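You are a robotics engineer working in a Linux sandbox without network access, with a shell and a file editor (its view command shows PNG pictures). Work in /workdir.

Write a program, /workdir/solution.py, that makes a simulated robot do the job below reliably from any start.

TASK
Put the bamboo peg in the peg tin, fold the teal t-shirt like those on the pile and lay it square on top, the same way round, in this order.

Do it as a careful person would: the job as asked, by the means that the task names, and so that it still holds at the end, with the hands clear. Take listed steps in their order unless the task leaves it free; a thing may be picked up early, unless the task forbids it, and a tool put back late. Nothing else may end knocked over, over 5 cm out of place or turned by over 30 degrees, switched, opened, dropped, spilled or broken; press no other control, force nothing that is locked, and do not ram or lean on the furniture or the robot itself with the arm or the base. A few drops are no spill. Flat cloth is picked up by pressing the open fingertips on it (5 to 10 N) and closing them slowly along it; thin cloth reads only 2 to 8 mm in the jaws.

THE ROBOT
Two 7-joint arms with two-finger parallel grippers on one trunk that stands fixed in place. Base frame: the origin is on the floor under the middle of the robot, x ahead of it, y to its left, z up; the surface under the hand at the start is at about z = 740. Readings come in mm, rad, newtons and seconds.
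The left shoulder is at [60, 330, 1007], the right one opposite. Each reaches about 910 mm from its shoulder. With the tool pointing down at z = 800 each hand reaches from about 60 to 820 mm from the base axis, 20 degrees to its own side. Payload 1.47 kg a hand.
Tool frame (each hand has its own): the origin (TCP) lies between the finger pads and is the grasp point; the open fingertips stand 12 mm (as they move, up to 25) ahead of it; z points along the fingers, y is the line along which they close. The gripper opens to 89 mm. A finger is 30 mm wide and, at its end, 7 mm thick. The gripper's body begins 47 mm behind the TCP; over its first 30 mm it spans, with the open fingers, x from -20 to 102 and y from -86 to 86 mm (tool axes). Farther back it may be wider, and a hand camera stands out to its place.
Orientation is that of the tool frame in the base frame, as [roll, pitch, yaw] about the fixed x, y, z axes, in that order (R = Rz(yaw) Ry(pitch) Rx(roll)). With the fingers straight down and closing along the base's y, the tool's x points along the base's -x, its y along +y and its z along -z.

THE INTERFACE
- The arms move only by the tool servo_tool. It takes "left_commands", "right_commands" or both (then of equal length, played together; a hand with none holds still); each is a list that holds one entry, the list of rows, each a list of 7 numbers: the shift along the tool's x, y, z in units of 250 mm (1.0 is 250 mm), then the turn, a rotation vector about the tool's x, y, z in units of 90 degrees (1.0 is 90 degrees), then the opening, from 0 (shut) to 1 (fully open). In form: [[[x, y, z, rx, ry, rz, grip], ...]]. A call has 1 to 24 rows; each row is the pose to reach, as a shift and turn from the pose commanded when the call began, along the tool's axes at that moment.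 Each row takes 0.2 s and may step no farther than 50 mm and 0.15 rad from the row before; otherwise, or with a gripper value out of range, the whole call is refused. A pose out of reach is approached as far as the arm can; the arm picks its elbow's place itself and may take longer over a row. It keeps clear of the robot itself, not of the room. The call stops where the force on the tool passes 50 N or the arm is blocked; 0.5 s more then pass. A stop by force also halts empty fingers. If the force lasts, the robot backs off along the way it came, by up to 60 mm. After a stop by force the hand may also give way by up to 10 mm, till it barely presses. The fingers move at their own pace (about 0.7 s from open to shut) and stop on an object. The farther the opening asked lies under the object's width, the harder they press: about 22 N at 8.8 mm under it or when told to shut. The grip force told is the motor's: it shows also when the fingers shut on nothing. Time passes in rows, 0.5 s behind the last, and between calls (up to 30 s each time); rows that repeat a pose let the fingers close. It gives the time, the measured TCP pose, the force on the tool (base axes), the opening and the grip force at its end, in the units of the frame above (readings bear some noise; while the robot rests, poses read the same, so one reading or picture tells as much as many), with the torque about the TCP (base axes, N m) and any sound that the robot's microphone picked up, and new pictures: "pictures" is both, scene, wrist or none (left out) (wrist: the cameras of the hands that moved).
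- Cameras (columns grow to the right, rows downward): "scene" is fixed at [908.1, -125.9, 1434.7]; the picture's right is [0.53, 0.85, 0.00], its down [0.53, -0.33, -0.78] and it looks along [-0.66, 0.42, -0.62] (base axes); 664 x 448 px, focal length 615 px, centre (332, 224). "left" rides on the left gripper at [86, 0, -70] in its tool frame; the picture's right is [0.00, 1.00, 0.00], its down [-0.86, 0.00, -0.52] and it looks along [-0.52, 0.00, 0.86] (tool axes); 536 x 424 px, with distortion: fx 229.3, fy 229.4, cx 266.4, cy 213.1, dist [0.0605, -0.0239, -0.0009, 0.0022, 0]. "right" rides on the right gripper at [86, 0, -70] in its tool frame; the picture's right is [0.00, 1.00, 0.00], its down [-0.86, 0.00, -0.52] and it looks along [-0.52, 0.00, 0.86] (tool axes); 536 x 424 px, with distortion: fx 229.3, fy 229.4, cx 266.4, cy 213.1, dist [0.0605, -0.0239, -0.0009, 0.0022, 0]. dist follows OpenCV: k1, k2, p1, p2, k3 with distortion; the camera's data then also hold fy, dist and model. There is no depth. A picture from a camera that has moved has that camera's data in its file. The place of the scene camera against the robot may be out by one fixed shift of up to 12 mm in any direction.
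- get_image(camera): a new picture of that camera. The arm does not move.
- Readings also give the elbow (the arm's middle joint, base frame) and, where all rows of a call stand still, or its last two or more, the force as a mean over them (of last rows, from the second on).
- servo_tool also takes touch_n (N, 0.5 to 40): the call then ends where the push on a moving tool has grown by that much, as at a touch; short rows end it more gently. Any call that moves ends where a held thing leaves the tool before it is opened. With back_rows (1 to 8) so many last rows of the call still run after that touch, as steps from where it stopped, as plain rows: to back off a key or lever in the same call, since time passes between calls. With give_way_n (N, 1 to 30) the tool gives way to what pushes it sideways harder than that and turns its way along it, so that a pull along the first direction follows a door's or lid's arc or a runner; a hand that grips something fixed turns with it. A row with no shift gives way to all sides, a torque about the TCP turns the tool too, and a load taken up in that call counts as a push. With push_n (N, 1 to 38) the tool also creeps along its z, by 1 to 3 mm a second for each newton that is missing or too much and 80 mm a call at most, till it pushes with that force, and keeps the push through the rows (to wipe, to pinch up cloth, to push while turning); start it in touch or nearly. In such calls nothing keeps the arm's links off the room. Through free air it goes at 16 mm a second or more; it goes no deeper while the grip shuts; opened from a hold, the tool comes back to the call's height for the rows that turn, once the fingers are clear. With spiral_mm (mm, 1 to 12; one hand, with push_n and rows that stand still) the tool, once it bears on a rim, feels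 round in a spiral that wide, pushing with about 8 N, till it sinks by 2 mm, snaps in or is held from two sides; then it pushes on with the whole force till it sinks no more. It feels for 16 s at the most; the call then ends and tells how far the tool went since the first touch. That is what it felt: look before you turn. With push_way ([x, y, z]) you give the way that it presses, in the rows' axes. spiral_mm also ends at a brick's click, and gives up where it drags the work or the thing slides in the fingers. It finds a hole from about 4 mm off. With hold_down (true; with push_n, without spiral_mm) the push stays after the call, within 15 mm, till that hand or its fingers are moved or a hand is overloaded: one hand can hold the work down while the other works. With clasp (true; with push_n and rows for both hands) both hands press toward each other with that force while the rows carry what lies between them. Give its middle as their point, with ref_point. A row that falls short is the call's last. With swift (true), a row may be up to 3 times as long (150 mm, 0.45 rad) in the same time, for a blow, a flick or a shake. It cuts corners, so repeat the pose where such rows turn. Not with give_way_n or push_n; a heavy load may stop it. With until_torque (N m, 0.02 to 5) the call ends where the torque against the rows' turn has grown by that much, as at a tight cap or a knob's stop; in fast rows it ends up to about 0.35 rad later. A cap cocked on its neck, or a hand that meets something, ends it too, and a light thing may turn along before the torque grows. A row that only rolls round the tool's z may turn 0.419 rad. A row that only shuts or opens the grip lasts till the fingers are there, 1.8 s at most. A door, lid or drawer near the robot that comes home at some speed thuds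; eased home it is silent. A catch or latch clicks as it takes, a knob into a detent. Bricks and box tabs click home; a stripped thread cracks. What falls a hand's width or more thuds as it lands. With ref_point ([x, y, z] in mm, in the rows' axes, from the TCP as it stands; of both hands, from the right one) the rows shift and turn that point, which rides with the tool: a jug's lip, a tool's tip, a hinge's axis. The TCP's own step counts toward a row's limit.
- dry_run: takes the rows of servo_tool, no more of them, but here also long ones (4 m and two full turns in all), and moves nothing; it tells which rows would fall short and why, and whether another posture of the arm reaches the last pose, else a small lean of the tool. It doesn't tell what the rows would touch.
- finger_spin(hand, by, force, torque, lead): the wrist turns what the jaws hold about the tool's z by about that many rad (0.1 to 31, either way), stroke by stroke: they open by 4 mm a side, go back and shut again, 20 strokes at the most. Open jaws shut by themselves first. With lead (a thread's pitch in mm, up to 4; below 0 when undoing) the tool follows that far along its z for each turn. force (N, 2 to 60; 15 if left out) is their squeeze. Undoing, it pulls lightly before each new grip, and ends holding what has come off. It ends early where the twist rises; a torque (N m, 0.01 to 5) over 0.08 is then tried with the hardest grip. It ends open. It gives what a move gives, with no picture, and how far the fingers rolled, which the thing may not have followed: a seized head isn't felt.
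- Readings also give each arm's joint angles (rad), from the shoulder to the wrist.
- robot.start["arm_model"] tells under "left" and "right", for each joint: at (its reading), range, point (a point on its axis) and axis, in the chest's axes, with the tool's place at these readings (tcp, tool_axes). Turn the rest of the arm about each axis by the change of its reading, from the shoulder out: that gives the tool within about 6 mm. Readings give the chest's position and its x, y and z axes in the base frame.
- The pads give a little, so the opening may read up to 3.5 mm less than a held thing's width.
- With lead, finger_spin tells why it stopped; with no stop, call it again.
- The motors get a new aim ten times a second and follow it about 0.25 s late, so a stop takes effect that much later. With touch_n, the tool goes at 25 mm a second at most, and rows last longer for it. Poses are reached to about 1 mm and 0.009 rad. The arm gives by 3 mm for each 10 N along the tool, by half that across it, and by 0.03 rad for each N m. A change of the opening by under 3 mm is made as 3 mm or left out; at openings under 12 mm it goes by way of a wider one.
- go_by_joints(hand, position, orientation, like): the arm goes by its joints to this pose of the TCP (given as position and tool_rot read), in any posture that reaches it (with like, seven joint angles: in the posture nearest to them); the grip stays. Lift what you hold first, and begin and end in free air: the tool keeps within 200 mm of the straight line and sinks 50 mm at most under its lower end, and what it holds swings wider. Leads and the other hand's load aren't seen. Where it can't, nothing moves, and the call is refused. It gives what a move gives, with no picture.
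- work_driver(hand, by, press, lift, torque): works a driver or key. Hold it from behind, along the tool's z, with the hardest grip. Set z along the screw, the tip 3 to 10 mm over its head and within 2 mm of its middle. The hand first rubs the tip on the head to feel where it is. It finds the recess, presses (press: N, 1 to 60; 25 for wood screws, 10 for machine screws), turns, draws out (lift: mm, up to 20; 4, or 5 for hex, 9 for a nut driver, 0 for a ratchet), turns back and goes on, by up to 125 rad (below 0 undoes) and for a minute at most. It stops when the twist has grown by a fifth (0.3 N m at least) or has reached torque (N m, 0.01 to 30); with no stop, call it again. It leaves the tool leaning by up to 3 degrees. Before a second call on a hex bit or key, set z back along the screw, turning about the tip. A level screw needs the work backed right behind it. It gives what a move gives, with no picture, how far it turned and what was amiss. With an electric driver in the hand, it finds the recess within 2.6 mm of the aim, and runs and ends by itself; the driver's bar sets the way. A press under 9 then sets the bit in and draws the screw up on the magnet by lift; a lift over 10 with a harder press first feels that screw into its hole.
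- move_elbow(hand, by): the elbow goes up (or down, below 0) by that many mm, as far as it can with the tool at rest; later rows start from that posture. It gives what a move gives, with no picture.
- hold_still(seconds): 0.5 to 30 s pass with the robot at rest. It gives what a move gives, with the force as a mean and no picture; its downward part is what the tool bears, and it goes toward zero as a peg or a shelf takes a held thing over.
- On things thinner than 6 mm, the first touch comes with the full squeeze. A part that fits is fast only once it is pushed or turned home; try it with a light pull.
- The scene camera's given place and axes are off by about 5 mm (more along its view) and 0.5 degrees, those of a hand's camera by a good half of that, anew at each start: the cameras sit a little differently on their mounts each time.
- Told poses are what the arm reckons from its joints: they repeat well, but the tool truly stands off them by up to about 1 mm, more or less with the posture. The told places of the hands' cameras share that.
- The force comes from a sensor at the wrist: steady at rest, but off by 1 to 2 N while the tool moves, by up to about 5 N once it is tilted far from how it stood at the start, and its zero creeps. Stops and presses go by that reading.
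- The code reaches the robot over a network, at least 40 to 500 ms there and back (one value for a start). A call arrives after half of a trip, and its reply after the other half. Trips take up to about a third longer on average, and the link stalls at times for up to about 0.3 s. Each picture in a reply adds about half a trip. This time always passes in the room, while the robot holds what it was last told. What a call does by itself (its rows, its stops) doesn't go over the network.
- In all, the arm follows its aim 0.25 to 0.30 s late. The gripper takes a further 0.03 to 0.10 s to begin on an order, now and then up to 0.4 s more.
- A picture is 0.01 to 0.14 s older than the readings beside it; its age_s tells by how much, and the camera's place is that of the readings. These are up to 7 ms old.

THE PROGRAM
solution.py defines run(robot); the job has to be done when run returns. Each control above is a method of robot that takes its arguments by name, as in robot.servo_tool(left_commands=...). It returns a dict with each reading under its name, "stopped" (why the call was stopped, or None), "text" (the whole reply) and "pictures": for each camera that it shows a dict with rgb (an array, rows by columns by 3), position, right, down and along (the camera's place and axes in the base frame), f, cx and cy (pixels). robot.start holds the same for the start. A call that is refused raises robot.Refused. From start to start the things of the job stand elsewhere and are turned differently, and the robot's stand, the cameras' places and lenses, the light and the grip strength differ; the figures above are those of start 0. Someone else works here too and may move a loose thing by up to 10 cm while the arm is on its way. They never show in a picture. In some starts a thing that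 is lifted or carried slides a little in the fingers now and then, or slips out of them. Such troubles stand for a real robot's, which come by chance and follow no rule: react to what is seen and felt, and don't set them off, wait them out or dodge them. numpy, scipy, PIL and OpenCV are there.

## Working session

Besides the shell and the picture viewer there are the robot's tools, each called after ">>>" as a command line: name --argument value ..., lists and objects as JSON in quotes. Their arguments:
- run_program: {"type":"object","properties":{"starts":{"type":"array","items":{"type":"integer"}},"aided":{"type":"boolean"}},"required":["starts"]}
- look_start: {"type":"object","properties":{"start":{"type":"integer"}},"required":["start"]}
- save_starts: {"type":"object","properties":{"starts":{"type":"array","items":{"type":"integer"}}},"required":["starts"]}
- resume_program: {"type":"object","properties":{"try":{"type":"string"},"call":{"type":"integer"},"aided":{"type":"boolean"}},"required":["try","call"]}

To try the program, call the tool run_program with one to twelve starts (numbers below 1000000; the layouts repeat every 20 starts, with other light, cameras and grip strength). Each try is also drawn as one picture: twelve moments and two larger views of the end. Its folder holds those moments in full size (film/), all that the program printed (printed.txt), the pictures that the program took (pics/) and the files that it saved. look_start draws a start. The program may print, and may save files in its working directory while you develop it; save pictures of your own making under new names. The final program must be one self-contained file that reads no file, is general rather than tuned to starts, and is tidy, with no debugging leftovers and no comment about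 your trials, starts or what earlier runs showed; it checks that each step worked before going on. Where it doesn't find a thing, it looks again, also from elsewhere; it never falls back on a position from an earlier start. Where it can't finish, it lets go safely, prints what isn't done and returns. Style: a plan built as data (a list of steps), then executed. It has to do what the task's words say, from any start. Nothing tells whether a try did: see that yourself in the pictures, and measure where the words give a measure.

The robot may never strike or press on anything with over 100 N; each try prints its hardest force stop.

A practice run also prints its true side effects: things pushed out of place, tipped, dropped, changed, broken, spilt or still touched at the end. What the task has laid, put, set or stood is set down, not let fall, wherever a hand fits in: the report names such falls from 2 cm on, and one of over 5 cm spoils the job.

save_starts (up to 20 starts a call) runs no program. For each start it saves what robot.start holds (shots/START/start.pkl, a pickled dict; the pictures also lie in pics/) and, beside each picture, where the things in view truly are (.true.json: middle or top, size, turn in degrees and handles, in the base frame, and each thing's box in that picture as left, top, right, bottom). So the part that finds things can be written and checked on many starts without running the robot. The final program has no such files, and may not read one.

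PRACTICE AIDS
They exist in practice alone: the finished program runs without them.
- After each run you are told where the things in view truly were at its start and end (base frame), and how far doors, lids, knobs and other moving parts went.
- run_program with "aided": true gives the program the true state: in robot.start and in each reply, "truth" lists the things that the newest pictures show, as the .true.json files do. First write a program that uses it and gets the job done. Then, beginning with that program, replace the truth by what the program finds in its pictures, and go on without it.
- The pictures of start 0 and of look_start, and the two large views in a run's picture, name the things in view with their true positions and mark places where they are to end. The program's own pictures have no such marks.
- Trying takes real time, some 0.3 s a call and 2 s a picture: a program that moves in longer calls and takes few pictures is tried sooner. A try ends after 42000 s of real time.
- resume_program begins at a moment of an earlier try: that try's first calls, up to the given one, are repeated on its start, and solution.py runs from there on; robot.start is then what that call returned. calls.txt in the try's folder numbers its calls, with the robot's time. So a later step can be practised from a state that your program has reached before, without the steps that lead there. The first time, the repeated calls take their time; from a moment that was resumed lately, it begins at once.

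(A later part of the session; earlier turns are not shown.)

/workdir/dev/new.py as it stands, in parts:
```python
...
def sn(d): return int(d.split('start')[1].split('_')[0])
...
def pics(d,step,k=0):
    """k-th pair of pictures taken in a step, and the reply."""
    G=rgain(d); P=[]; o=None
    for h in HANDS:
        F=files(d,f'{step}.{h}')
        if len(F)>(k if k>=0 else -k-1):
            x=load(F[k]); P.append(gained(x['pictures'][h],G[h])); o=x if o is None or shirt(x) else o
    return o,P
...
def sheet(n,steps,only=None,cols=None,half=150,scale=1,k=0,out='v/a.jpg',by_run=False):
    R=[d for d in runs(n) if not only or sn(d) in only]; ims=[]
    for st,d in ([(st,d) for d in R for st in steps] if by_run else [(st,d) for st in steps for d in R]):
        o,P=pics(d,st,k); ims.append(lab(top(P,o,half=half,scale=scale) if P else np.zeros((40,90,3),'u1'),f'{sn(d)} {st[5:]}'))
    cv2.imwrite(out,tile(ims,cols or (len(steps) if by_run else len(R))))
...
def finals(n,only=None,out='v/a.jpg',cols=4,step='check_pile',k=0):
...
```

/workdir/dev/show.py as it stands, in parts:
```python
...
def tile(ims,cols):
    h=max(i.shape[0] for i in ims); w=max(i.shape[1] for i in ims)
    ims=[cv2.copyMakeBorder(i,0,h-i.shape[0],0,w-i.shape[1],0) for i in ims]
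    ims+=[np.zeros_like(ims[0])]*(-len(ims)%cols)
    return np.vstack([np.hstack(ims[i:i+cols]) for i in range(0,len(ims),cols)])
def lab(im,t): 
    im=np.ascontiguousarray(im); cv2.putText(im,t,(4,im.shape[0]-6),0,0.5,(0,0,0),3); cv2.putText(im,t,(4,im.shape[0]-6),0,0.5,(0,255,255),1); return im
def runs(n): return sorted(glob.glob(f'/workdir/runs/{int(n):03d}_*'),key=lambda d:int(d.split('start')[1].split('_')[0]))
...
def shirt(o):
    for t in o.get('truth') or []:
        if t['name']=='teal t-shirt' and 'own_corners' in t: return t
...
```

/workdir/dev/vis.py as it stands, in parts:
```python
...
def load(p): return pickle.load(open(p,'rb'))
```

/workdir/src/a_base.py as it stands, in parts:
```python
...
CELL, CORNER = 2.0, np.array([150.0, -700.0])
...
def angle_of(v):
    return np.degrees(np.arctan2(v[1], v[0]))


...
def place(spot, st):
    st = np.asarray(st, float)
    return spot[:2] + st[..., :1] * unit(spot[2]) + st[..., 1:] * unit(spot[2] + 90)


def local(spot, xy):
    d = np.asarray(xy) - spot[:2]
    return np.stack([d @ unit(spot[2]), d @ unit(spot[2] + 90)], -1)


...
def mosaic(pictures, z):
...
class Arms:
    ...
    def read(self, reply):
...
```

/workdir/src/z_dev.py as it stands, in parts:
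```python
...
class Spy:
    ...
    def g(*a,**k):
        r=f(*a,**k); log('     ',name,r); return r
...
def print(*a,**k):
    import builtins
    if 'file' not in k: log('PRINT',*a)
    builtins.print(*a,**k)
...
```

```bash
cd /workdir; cat src/z_dev.py src/v016.py; cat dev/fake2.py; cat dev/layouts.py | head -40
```

```text
# ======== development hooks
import os, sys, time, pickle, traceback
_F=open('log.txt','w'); _T0=time.time(); _N=[0,0]; _J=[None]; _TRUE={}
np.set_printoptions(precision=1,suppress=True,linewidth=200)
def log(*a): print(*a,file=_F,flush=True)
START=int(os.getcwd().split('start')[-1].split('_')[0]); FAKE=os.getcwd().startswith('/tmp')
def _step():
    f=sys._getframe(1); names=[]
    while f: names.append(f.f_code.co_name); f=f.f_back
    acts=[s.action.__name__ for s in PLAN]
    return next((n for n in names[::-1] if n in acts or n=='let_go'),'x'),next((n for n in names if n in('feel_down','pinch','release','look','carry')),'move')
def _keep(o,tag):
    pickle.dump(o,open(f'obs_{_N[1]:03d}_{tag}.pkl','wb')); _N[1]+=1
    for t in o.get('truth') or []:
        _TRUE[t['name']]=t
        if 'own_corners' in t: log('      obs',_N[1]-1,tag,np.array(t['own_corners']+[t['neck']]).astype(int).tolist(),t['lies_open'],t['top_z'])
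class Spy:
    def __init__(s,r): s.r=r; s.start=r.start; s.Refused=r.Refused; s.last=r.start
    def say(s,o,what):
        _N[0]+=1; s.last=o; step,kind=_step()
        log(f"{_N[0]} [{step}.{what or kind}] t={o['time']:.0f} wall={time.time()-_T0:.0f}",*[f"{h[0]}:{np.round(o[h+'_position']).astype(int).tolist()} F{o[h+'_force']} w{o[h+'_grip_width']} j{np.array(o[h+'_joint angles'])[[2,3,6]]}" for h in HANDS],'STOP '+o['stopped'][:90] if o['stopped'] else '')
        for l in o['text'].split('\n'):
            if 'reach' in l or 'sound' in l or 'heard' in l: log('    !!',l[:200])
        return o
    def servo_tool(s,**k):
        step,kind=_step(); cloth=step not in('put_peg_in_tin','find_things','lift_by_loose_end')
        n=max(len(v[0]) for a,v in k.items() if a.endswith('commands'))
        if FILM and cloth and (kind=='carry' or (kind=='pinch' and k.get('right_commands',[[[1]]])[0][-1][-1]==0)): k['pictures']='both'
        o=s.say(s.r.servo_tool(**k),'')
        if 'pictures' in k: _keep(o,step+'.'+kind)
        return o
    def go_by_joints(s,**k): return s.say(s.r.go_by_joints(**k),'joints')
    def get_image(s,camera):
        o=s.r.get_image(camera=camera); _N[0]+=1; _keep({**s.last,**o},_step()[0]+'.'+camera); return o
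def _spy(name):
    f=globals()[name]
    def g(*a,**k):
        r=f(*a,**k); log('     ',name,r); return r
    globals()[name]=g
for _n in('find_tin','find_pile','find_peg','find_hanging_corner'): _spy(_n)
_fc=find_collar
def find_collar(*a):
    r=_fc(*a); log('      collar',r[0]); return r
_se=side_edges
def side_edges(st,rows):
    r=_se(st,rows)
    if len(rows)>5: log('      edges s',st[:,0].min().round(),st[:,0].max().round(),'right',r[0][::3].astype(int),'left',r[1][::3].astype(int))
    return r
_fs=Job.free_spot
def _free(s,shape,*a):
    r=_fs(s,shape,*a); p=place(r,dense(shape,12.)); log('      spot',r,'tin',gap(s.tin,TIN,p).min().round(),'board',gap(s.pile,BOARD,p).min().round()); return r
Job.free_spot=_free
_run=run; FILM=True
def print(*a,**k):
    import builtins
    if 'file' not in k: log('PRINT',*a)
    builtins.print(*a,**k)
_lg=Job.let_go
def _let(s):
    _FAILS.append(1)
    if sys.exc_info()[0] is not Missed and _N[0]>GIVE_UP_AFTER and len(_FAILS)>RETRIES: globals()['MOST_SETBACKS']=0
    _lg(s)
Job.let_go=_let; GIVE_UP_AFTER=0; RETRIES=0; _FAILS=[]
def extra(job): pass
def run(robot):
    spy=Spy(robot); init=Job.__init__
    def keep(s,r): init(s,r); _J[0]=s
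    Job.__init__=keep
    try:
        _run(spy)
        if MOST_SETBACKS: extra(_J[0])
    except Exception: log(traceback.format_exc())
GIVE_UP_AFTER=34
VAR={ # untuck, pull, yaw, (left sweep,height),(right sweep,height)
500:('N',0,70,(20,14),(12,14)),504:('N',0,90,(28,20),(20,14)),
505:('N',1,55,(20,14),(28,20)),509:('N',1,90,(12,14),(20,20)),
510:('H',1,70,(20,20),(12,14)),516:('H',1,90,(28,20),(20,14)),517:('H',1,70,(20,14),(28,14)),
511:('P',0,70,(20,14),(20,20)),519:('P',0,70,(28,14),(20,14)),503:('P',0,55,(12,14),(28,20)),
518:('P',1,70,(20,20),(20,14)),513:('P',1,90,(20,14),(28,20))}
_U,_P,LAY_YAW,FLAP[1],FLAP[-1]=VAR.get(START,VAR[518]); log(VAR.get(START))
GATHER=55*(_U=='H'); LAY_SHAPE=SHIRT if _P else DROOPING
_i=[s.action for s in PLAN].index(find_outline)+1
PLAN[_i:_i]=[Step(f.__name__,f,OPEN_OUT) for f in ([free_sleeves,find_sleeves] if _U=='P' else [])+([draw_out_sleeves,find_outline_again] if _P else [])]
def extra(job):
    p=job.pile; a=job.arms
    a.move({'right':[pose(p[:2]+[0,-60],1150,-180,opening=1)],'left':[pose(place(p,(0,340)),930,-90,(0,-60),1)]}); a.picture('left')
"""Runs the steps on the kinematic stand-in with made-up sightings."""
import sys; sys.path.insert(0,'/workdir/dev')
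from fake import Fake
import pickle,numpy as np
from layouts import L
CHEST=(75,-90)
def go(n,extra='',verbose=False):
    G={}; exec(open('/workdir/src/a_base.py').read()+open('/workdir/src/b_steps.py').read()+extra,G)
    l=L[n%20]; f=Fake(n); place=G['place']; cells=G['cells_in']; GRID=G['GRID']; SH=G['SHIRT']
    pile=l.get('pile',np.array([400,-470.,10]))
    G['find_tin']=lambda P:l['tin'].copy(); G['find_pile']=lambda P:pile.copy()
    G['find_peg']=lambda P,z=None:(l['tin'] if z else l['peg']).copy()
    heap=np.array([(452,0),(400,10),(320,100),(335,210),(490,150),(495,55)],float)
    G['find_shirt']=lambda *a:cells(heap); le=G['loose_ends']
    G['find_hanging_corner']=lambda P,top:np.array([390,15,988.])
    G['Arms'].picture=lambda s,h:None
    D=np.load('/workdir/dev/D.npy')
    def step():
        fr=sys._getframe(); names=[]
        while fr: names.append(fr.f_code.co_name); fr=fr.f_back
        return next((x for x in names[::-1] if x in [s.action.__name__ for s in G['PLAN']]),'x')
    def see(s,middle,z=0):
        x=min(middle[0]+60,525); s.arms.look({"left": (x, max(middle[1] + 150, 150)), "right": (x, min(middle[1] - 150, -100))}); st=step()
        DR=G['DROOPING']
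        poly={'find_shoulders':D,'find_outline':DR,'find_sleeves':DR,'find_outline_again':SH,'check_left_side':np.c_[DR[:,0],np.minimum(DR[:,1],93)],'find_hem':np.c_[SH[:,0],SH[:,1].clip(-93,93)],'find_packet':np.c_[SH[:,0].clip(0,226),SH[:,1].clip(-93,93)]}.get(st)
        s.footprint=cells(place(s.shirt,poly)); return GRID[s.footprint],np.tile(place(s.shirt,CHEST),(500*(st=='find_shoulders'),1))
    G['Job'].see_shirt=see
    sv=f.servo_tool
    def servo(**k):
        o=sv(**k)
        if step()=='put_peg_in_tin' and f.g['left']==0: o['left_grip_width']=16
        for h in f.track:
            if f.track[h]:
                Q=np.array(f.track[h]); 
                if verbose or abs(Q[:,6]).max()>2.9 or Q[:,3].max()>2.97: print('    ',f.n,step(),h,np.round(f.p[h]),'j7',Q[:,6].min().round(2),Q[:,6].max().round(2),'j4',Q[:,3].max().round(2),'j6',Q[:,5].min().round(2),Q[:,5].max().round(2),file=sys.stderr)
        return o
    f.servo_tool=servo
    fs=G['Job'].free_spot
    def free(s,shape,*a):
        r=fs(s,shape,*a); p=place(r,G['dense'](shape,12.)); print('   spot',r,'tin',G['gap'](s.tin,G['TIN'],p).min().round(),'board',G['gap'](s.pile,G['BOARD'],p).min().round(),file=sys.stderr); return r
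    G['Job'].free_spot=free; G['MOST_SETBACKS']=0
    print('start',n,file=sys.stderr); G['run'](f); print('   time',round(f.t),'calls',f.n,file=sys.stderr)
if __name__=='__main__':
    ex=''
    for n in sys.argv[1:]:
        if n.endswith('.py'): ex=open(n).read(); continue
        go(int(n.rstrip('v')),extra=f'\nSTART={int(n.rstrip("v"))}\nlog=lambda *a:None\n'+ex,verbose=n.endswith('v'))
import json,glob,pickle,numpy as np,os
L={}
def take(s,things):
    for t in things or []:
        k=t['name']; c=t.get('centre') or t.get('top')
        if c is None: continue
        if k.startswith('folded') and c[2]>770: L.setdefault(s,{}).setdefault('pile',np.array([*c[:2],(t['yaw']+180)%180-90]))
        if k=='peg tin': L.setdefault(s,{}).setdefault('tin',np.array([*c[:2],t['yaw']]))
        if k=='bamboo peg': L.setdefault(s,{}).setdefault('peg',np.array([*c[:2],t['yaw']]))
        if k=='washing basket': L.setdefault(s,{}).setdefault('basket',np.array([*c[:2],t['yaw']]))
for s in range(20):
    for f in glob.glob(f'/workdir/shots/{s}/**/*.true.json',recursive=True): take(s,json.load(open(f))['things'])
for f in glob.glob('/workdir/runs/0*/obs_000_survey.pkl'):
    take(int(f.split('start')[1].split('/')[0])%20,pickle.load(open(f,'rb')).get('truth'))
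for s,p in {1:(383,-442,-2),3:(440,-482,-24),8:(373,-457,-10)}.items(): L[s].setdefault('pile',np.array(p,float))
for s,p in {10:(372,-389,11),13:(371,-414,28),15:(369,-450,-18),17:(358,-377,9)}.items(): L[s].setdefault('pile',np.array(p,float))
```

```bash
cd /workdir; python3 -c "
exec(open('dev/new.py').read())
sheet(16,['find_outline','find_sleeves','find_outline_again','check_left_side','find_hem','find_packet'],only=[500,504,505,509,510,516],by_run=True,scale=0.9,out='v/a.jpg')
sheet(16,['find_outline','find_sleeves','find_outline_again','check_left_side','find_hem','find_packet'],only=[517,511,519,518],by_run=True,scale=0.9,out='v/b.jpg')
finals(16,out='v/c.jpg',cols=3)
"
```

```text
(no output)
```

View /workdir/v/a.jpg

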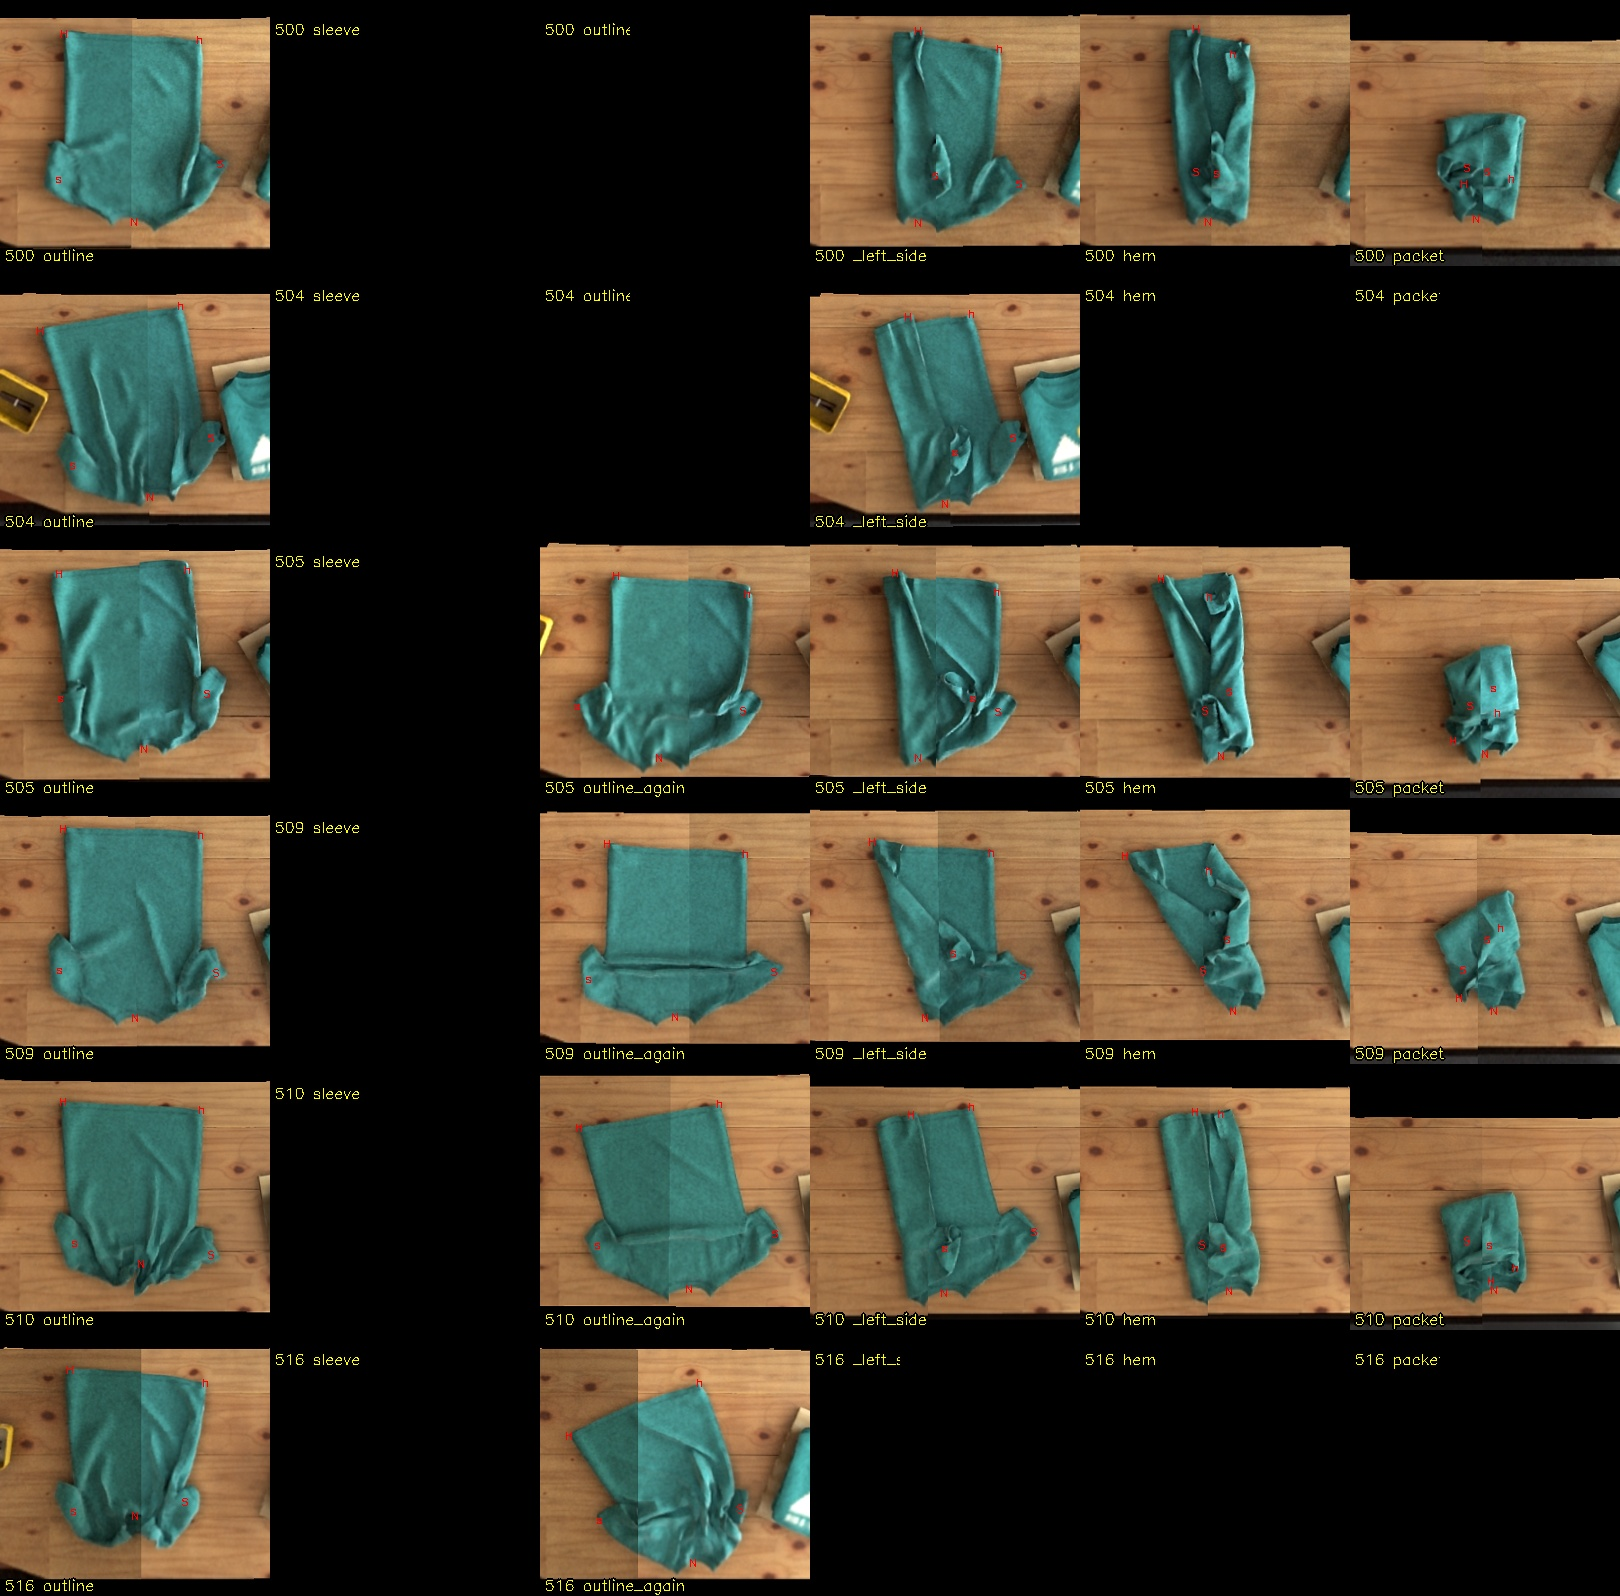

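View /workdir/v/b.jpg

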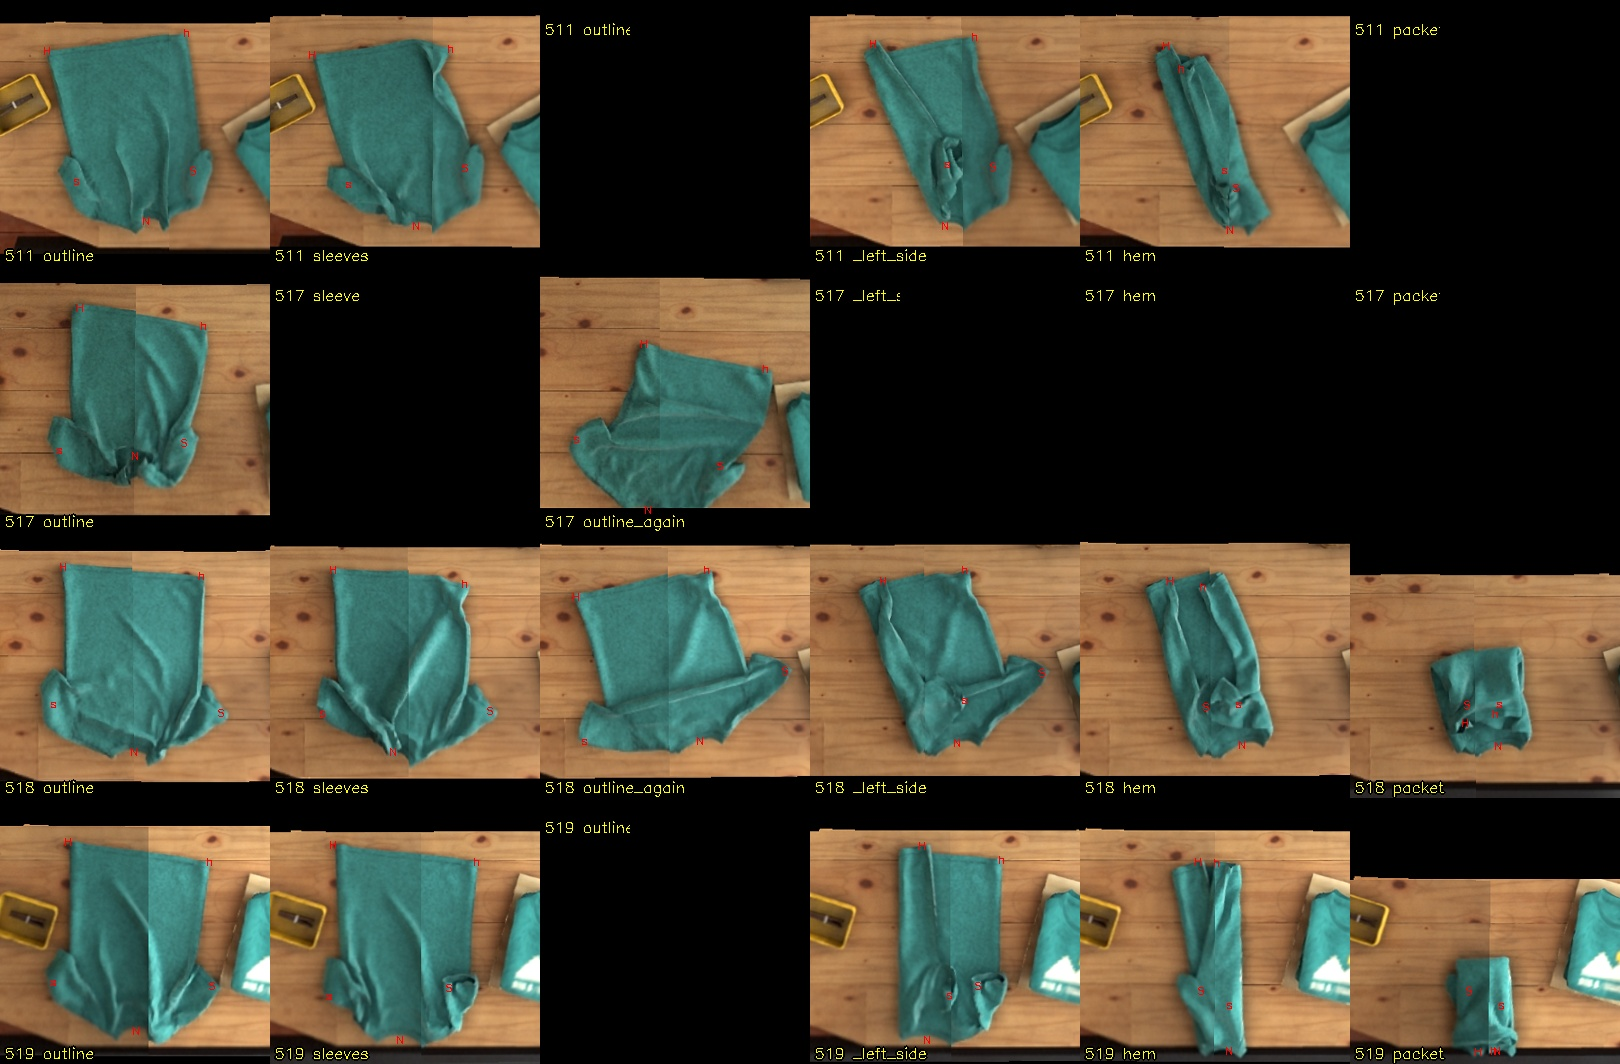

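View /workdir/v/c.jpg

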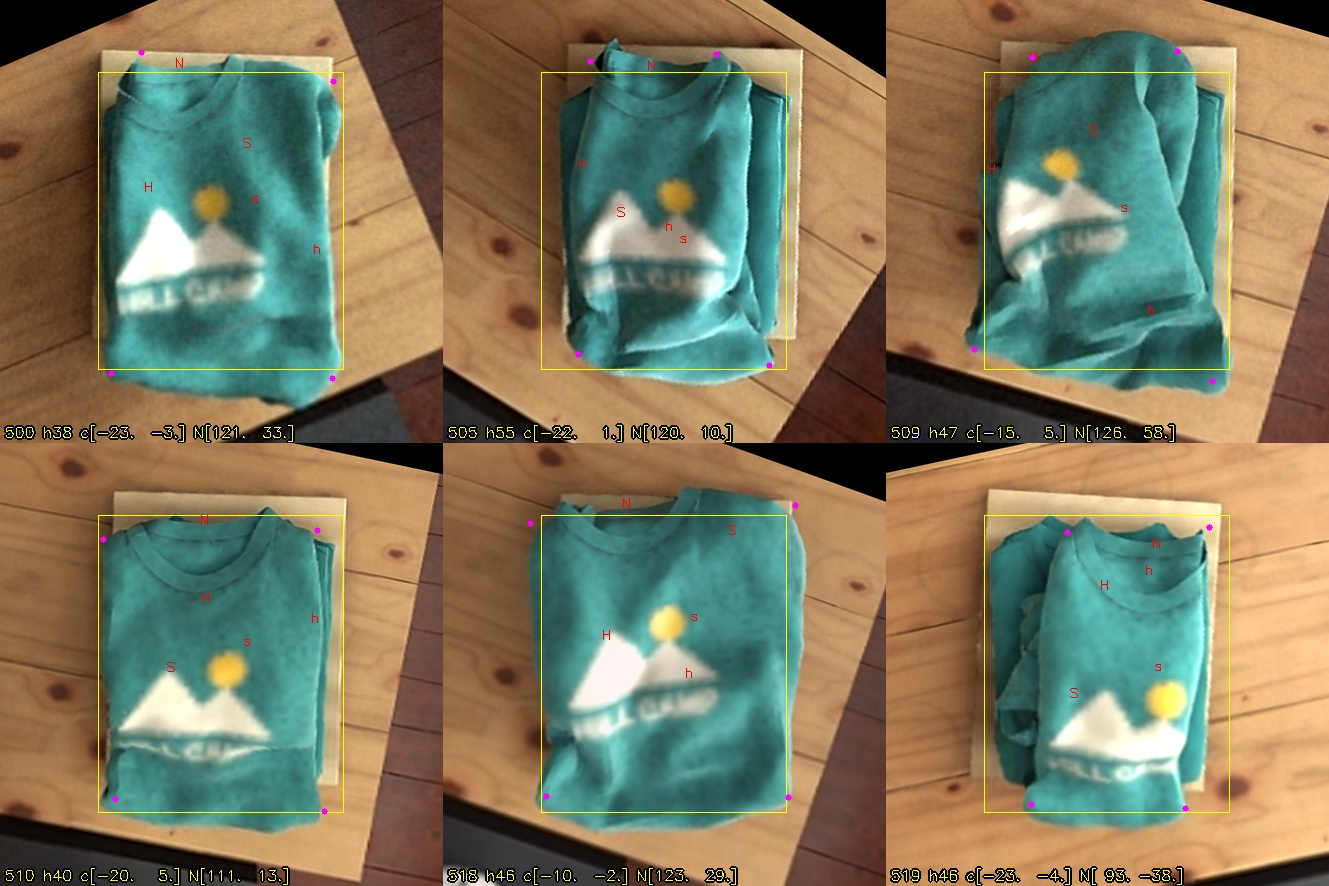

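```bash
cd /workdir; cat > /tmp/a.py <<'E'
exec(open('dev/new.py').read())
for d in runs(16)+runs(15):
    last=None
    for f in sorted(glob.glob(d+'/obs_*.pkl')):
        o=load(f)
        T=[t for t in o.get('truth') or [] if t['name'].startswith('folded') or 'board' in t['name'] or t['name']=='peg tin']
        last=last or {}
        for t in T:
            c=np.array(t['centre']); k=(t['name'])
            if k in last and np.linalg.norm(c-last[k][0])>2: print(sn(d),k,(c-last[k][0]).round(),'between',last[k][1],os.path.basename(f))
            last[k]=(c,os.path.basename(f))
E
python3 /tmp/a.py; grep -n "catch_hanging\|PRINT" runs/016_start513/log.txt | cut -c1-330; grep -n "find_peg\|find_tin\|PRINT" runs/016_start503/log.txt | head -20
```

```text
43:36 [catch_hanging_corner.move] t=64 wall=573 l:[335, 254, 1021] F[-1.5, 0.0, 2.2] w70.8 j[-0.5  2.6  0.7] r:[430, -34, 1474] F[0.9, -0.2, -0.9] w4.8 j[ 0.   1.4 -1.2] 
44:      obs 12 catch_hanging_corner.left [[393, 9, 989], [357, -44, 1146], [430, -23, 1478], [478, -12, 1009], [422, 64, 1245]] 0.1 1498.0
45:38 [catch_hanging_corner.move] t=66 wall=613 l:[526, 254, 1023] F[-1.7, 0.0, 2.0] w70.8 j[-0.4  2.   0.8] r:[429, -34, 1474] F[0.4, -0.5, -0.7] w4.8 j[ 0.   1.4 -1.2] 
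46:      obs 13 catch_hanging_corner.left [[395, 10, 989], [358, -42, 1146], [430, -23, 1478], [480, -12, 1009], [422, 64, 1245]] 0.1 1498.0
47:40 [catch_hanging_corner.move] t=67 wall=647 l:[429, 254, 1071] F[-1.3, -0.4, 2.1] w70.8 j[-0.4  2.3  0.8] r:[430, -34, 1474] F[0.4, -0.3, -1.3] w4.8 j[ 0.   1.4 -1.2] 
48:      obs 14 catch_hanging_corner.left [[393, 9, 989], [357, -43, 1146], [430, -22, 1477], [478, -13, 1008], [422, 63, 1244]] 0.1 1497.0
50:42 [catch_hanging_corner.move] t=69 wall=682 l:[335, 285, 982] F[-1.7, -0.1, 2.3] w70.8 j[-0.5  2.5  0.5] r:[430, -34, 1474] F[0.4, -0.6, -1.2] w4.8 j[ 0.   1.4 -1.2] 
51:      obs 15 catch_hanging_corner.left [[395, 10, 988], [357, -42, 1146], [430, -23, 1477], [479, -12, 1008], [422, 64, 1245]] 0.1 1497.0
52:44 [catch_hanging_corner.move] t=70 wall=720 l:[479, 284, 982] F[-1.5, -0.1, 2.1] w70.8 j[-0.5  2.1  0.6] r:[430, -35, 1474] F[0.7, -0.5, -1.0] w4.8 j[ 0.   1.4 -1.2] STOP stopped in row 4 (left hand): the arm was blocked (hand on something outside); the command
53:PRINT Could not catch the opposite corner: stopped in row 4 (left hand): the arm was blocked (hand on something outside); the commanded pose is now the measured one
62:PRINT Not done: catch the opposite corner; spread the shirt; find its shoulders; lay it on its face; find its outline; free_sleeves; find_sleeves; draw_out_sleeves; find_outline_again; fold the left side in; check that fold; fold the right side in; find its hem; fold it in half; find the packet; lay it on the pile; check the 
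7:      find_tin [500.2 313.  -90.1]
15:      find_peg [339.4 301.1  49.3]
18:      find_peg [338.2 300.4  49.2]
25:      find_tin [499.  314.9 -90.6]
31:      find_peg None
32:PRINT Could not put the peg in the tin: the peg does not show in the tin
39:      find_peg None
43:      find_peg [499.2 312.   89.7]
46:      find_peg None
47:PRINT Could not put the peg in the tin: the peg is no longer there
52:PRINT Not done: put the peg in the tin; lift the shirt by a loose end; catch the opposite corner; spread the shirt; find its shoulders; lay it on its face; find its outline; free_sleeves; find_sleeves; fold the left side in; check that fold; fold the right side in; find its hem; fold it in half; find the packet; lay it on the pile; check the pileTraceback (most recent call last):
  File "/tmp/a.py", line 9, in <module>
    c=np.array(t['centre']); k=(t['name'])
               ~^^^^^^^^^^
KeyError: 'centre'
```

```bash
cd /workdir; cat > /tmp/a.py <<'E'
exec(open('dev/new.py').read())
def frame(t):
    H,h,S,s=[np.array(p[:2]) for p in t['own_corners']]; N=np.array(t['neck'][:2])
    return np.r_[N,angle_of((H+h)/2-N)]
ims=[]
for d in runs(15)+[d for d in runs(16) if sn(d) in (500,504)]:
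    o,P=pics(d,'find_outline')
    if not P: continue
    sp=frame(shirt(o)); row=[]
    for st in ['find_outline','check_left_side','find_hem','find_packet']:
        o,P=pics(d,st)
        if not P: row.append(np.zeros((10,10,3),'u1')); continue
        rgb=mosaic(P,746)[0]
        s,t=np.meshgrid(np.arange(460,-30,-2.),np.arange(260 if st=='find_outline' else 140,-260 if st in('find_outline','check_left_side') else -140,-2.),indexing='ij')
        xy=place(sp,np.dstack([s,t])); g=(xy-CORNER)/CELL
        im=np.ascontiguousarray(cv2.remap(rgb,g[...,1].astype('f4'),g[...,0].astype('f4'),cv2.INTER_CUBIC).clip(0,255).astype('u1')[:,:,::-1])
        f=lambda q:(int((t[0,0]-q[1])/2),int((460-q[0])/2))
        for tt in (94,-94): cv2.line(im,f((0,tt)),f((440,tt)),(0,255,255),1)
        T=shirt(o)
        for j,c in enumerate(T['own_corners']+[T['neck']]): cv2.putText(im,'HhSsN'[j],tuple(np.add(f(local(sp,c[:2])),(-4,4)).tolist()),0,0.35,(0,0,255),1)
        print(sn(d),st,local(sp,np.array(T['own_corners']+[T['neck']])[:,:2]).round().astype(int).tolist(),T['top_z'])
        row.append(im)
    ims.append(lab(np.hstack([cv2.copyMakeBorder(r,0,245-len(r),0,2,0) for r in row]),str(sn(d))))
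cv2.imwrite('v/a.jpg',tile(ims,2))
E
python3 /tmp/a.py
```

```text
400 find_outline [[314, 103], [359, -103], [117, -119], [118, 97], [0, 0]] 777.0
400 check_left_side [[301, 147], [367, -84], [118, -119], [109, 74], [-42, -11]] 776.0
400 find_hem [[302, 148], [363, -103], [133, -70], [110, 74], [-42, -13]] 785.0
400 find_packet [[33, 127], [64, -53], [136, -70], [115, 76], [-40, -9]] 801.0
403 find_outline [[419, 147], [401, -147], [110, -146], [110, 145], [0, 0]] 770.0
403 check_left_side [[409, 69], [400, -143], [109, -146], [103, 63], [-4, -5]] 781.0
403 find_hem [[408, 57], [390, -66], [125, -55], [101, 67], [-7, -2]] 781.0
403 find_packet [[6, 37], [39, -53], [134, -58], [113, 71], [3, 3]] 798.0
404 find_outline [[421, 157], [401, -157], [91, -155], [112, 144], [0, 0]] 772.0
404 check_left_side [[416, 61], [399, -152], [91, -156], [115, 78], [-4, -4]] 792.0
404 find_hem [[416, 64], [400, -78], [113, -54], [115, 79], [-6, -5]] 792.0
404 find_packet [[32, 58], [57, -66], [120, -52], [122, 82], [2, -4]] 789.0
405 find_outline [[426, 156], [399, -156], [91, -205], [115, 168], [0, 0]] 763.0
405 check_left_side [[421, 52], [399, -153], [94, -209], [121, 35], [-5, -8]] 791.0
405 find_hem [[419, 51], [402, -48], [89, -13], [120, 47], [-5, -7]] 792.0
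405 find_packet [[19, 75], [18, -43], [92, -10], [131, 48], [4, -2]] 807.0
409 find_outline [[421, 154], [398, -154], [127, -179], [148, 158], [0, 0]] 776.0
409 check_left_side [[410, 66], [394, -151], [127, -179], [145, 52], [-4, -1]] 784.0
409 find_hem [[410, 67], [392, -106], [146, -41], [145, 53], [-4, -3]] 784.0
409 find_packet [[51, 78], [77, -63], [151, -46], [149, 57], [2, 0]] 792.0
411 find_outline [[412, 117], [401, -117], [165, -131], [180, 116], [0, 0]] 777.0
411 check_left_side [[412, 141], [401, -116], [159, -131], [134, 44], [7, 24]] 777.0
411 find_hem [[411, 141], [391, -80], [162, -98], [136, 45], [1, 5]] 778.0
411 find_packet [[52, 76], [123, -19], [172, -110], [142, 48], [4, 4]] 789.0
413 find_outline [[348, 126], [279, -126], [7, -132], [27, 148], [0, 0]] 788.0
413 check_left_side [[330, 47], [281, -123], [9, -133], [19, 81], [-6, 3]] 788.0
413 find_hem [[331, 48], [280, -113], [38, -32], [17, 82], [-62, 5]] 789.0
416 find_outline [[411, 141], [404, -141], [138, -144], [125, 183], [0, 0]] 780.0
416 check_left_side [[406, 62], [403, -141], [137, -145], [143, 19], [-6, -9]] 790.0
416 find_hem [[407, 63], [402, -90], [153, -71], [145, 20], [-2, -14]] 790.0
416 find_packet [[25, 55], [39, -94], [152, -73], [146, 20], [1, -13]] 795.0
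417 find_outline [[399, 117], [410, -117], [127, -138], [106, 171], [0, 0]] 777.0
417 check_left_side [[390, 137], [414, -108], [128, -140], [124, 57], [-2, -7]] 786.0
417 find_hem [[390, 137], [403, -74], [169, -72], [124, 56], [-4, -6]] 786.0
417 find_packet [[21, 131], [82, -26], [173, -72], [133, 44], [1, -3]] 793.0
418 find_outline [[429, 151], [406, -151], [113, -190], [117, 169], [0, 0]] 764.0
418 check_left_side [[424, 49], [405, -149], [114, -190], [128, 27], [-4, -5]] 776.0
418 find_hem [[425, 51], [397, -75], [145, -26], [129, 43], [-7, 2]] 783.0
418 find_packet [[55, 49], [63, -74], [152, -27], [137, 44], [2, 5]] 795.0
419 find_outline [[398, 134], [399, -134], [123, -124], [103, 142], [0, 0]] 771.0
419 check_left_side [[399, 119], [398, -133], [123, -124], [87, 82], [-6, -8]] 789.0
419 find_hem [[400, 120], [391, -43], [114, -66], [86, 83], [-8, -9]] 794.0
419 find_packet [[12, 95], [48, -55], [121, -69], [91, 81], [-2, -10]] 794.0
500 find_outline [[420, 151], [404, -151], [128, -194], [99, 165], [0, 0]] 767.0
500 check_left_side [[425, 37], [384, -145], [85, -185], [106, 1], [-1, 42]] 773.0
500 find_hem [[428, 32], [375, -49], [111, 34], [109, -12], [1, 8]] 782.0
500 find_packet [[86, 38], [95, -70], [120, 32], [115, -15], [7, 14]] 786.0
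504 find_outline [[411, 159], [399, -159], [98, -162], [104, 150], [0, 0]] 776.0
504 check_left_side [[411, 10], [387, -130], [99, -163], [96, -31], [-12, 18]] 778.0
```

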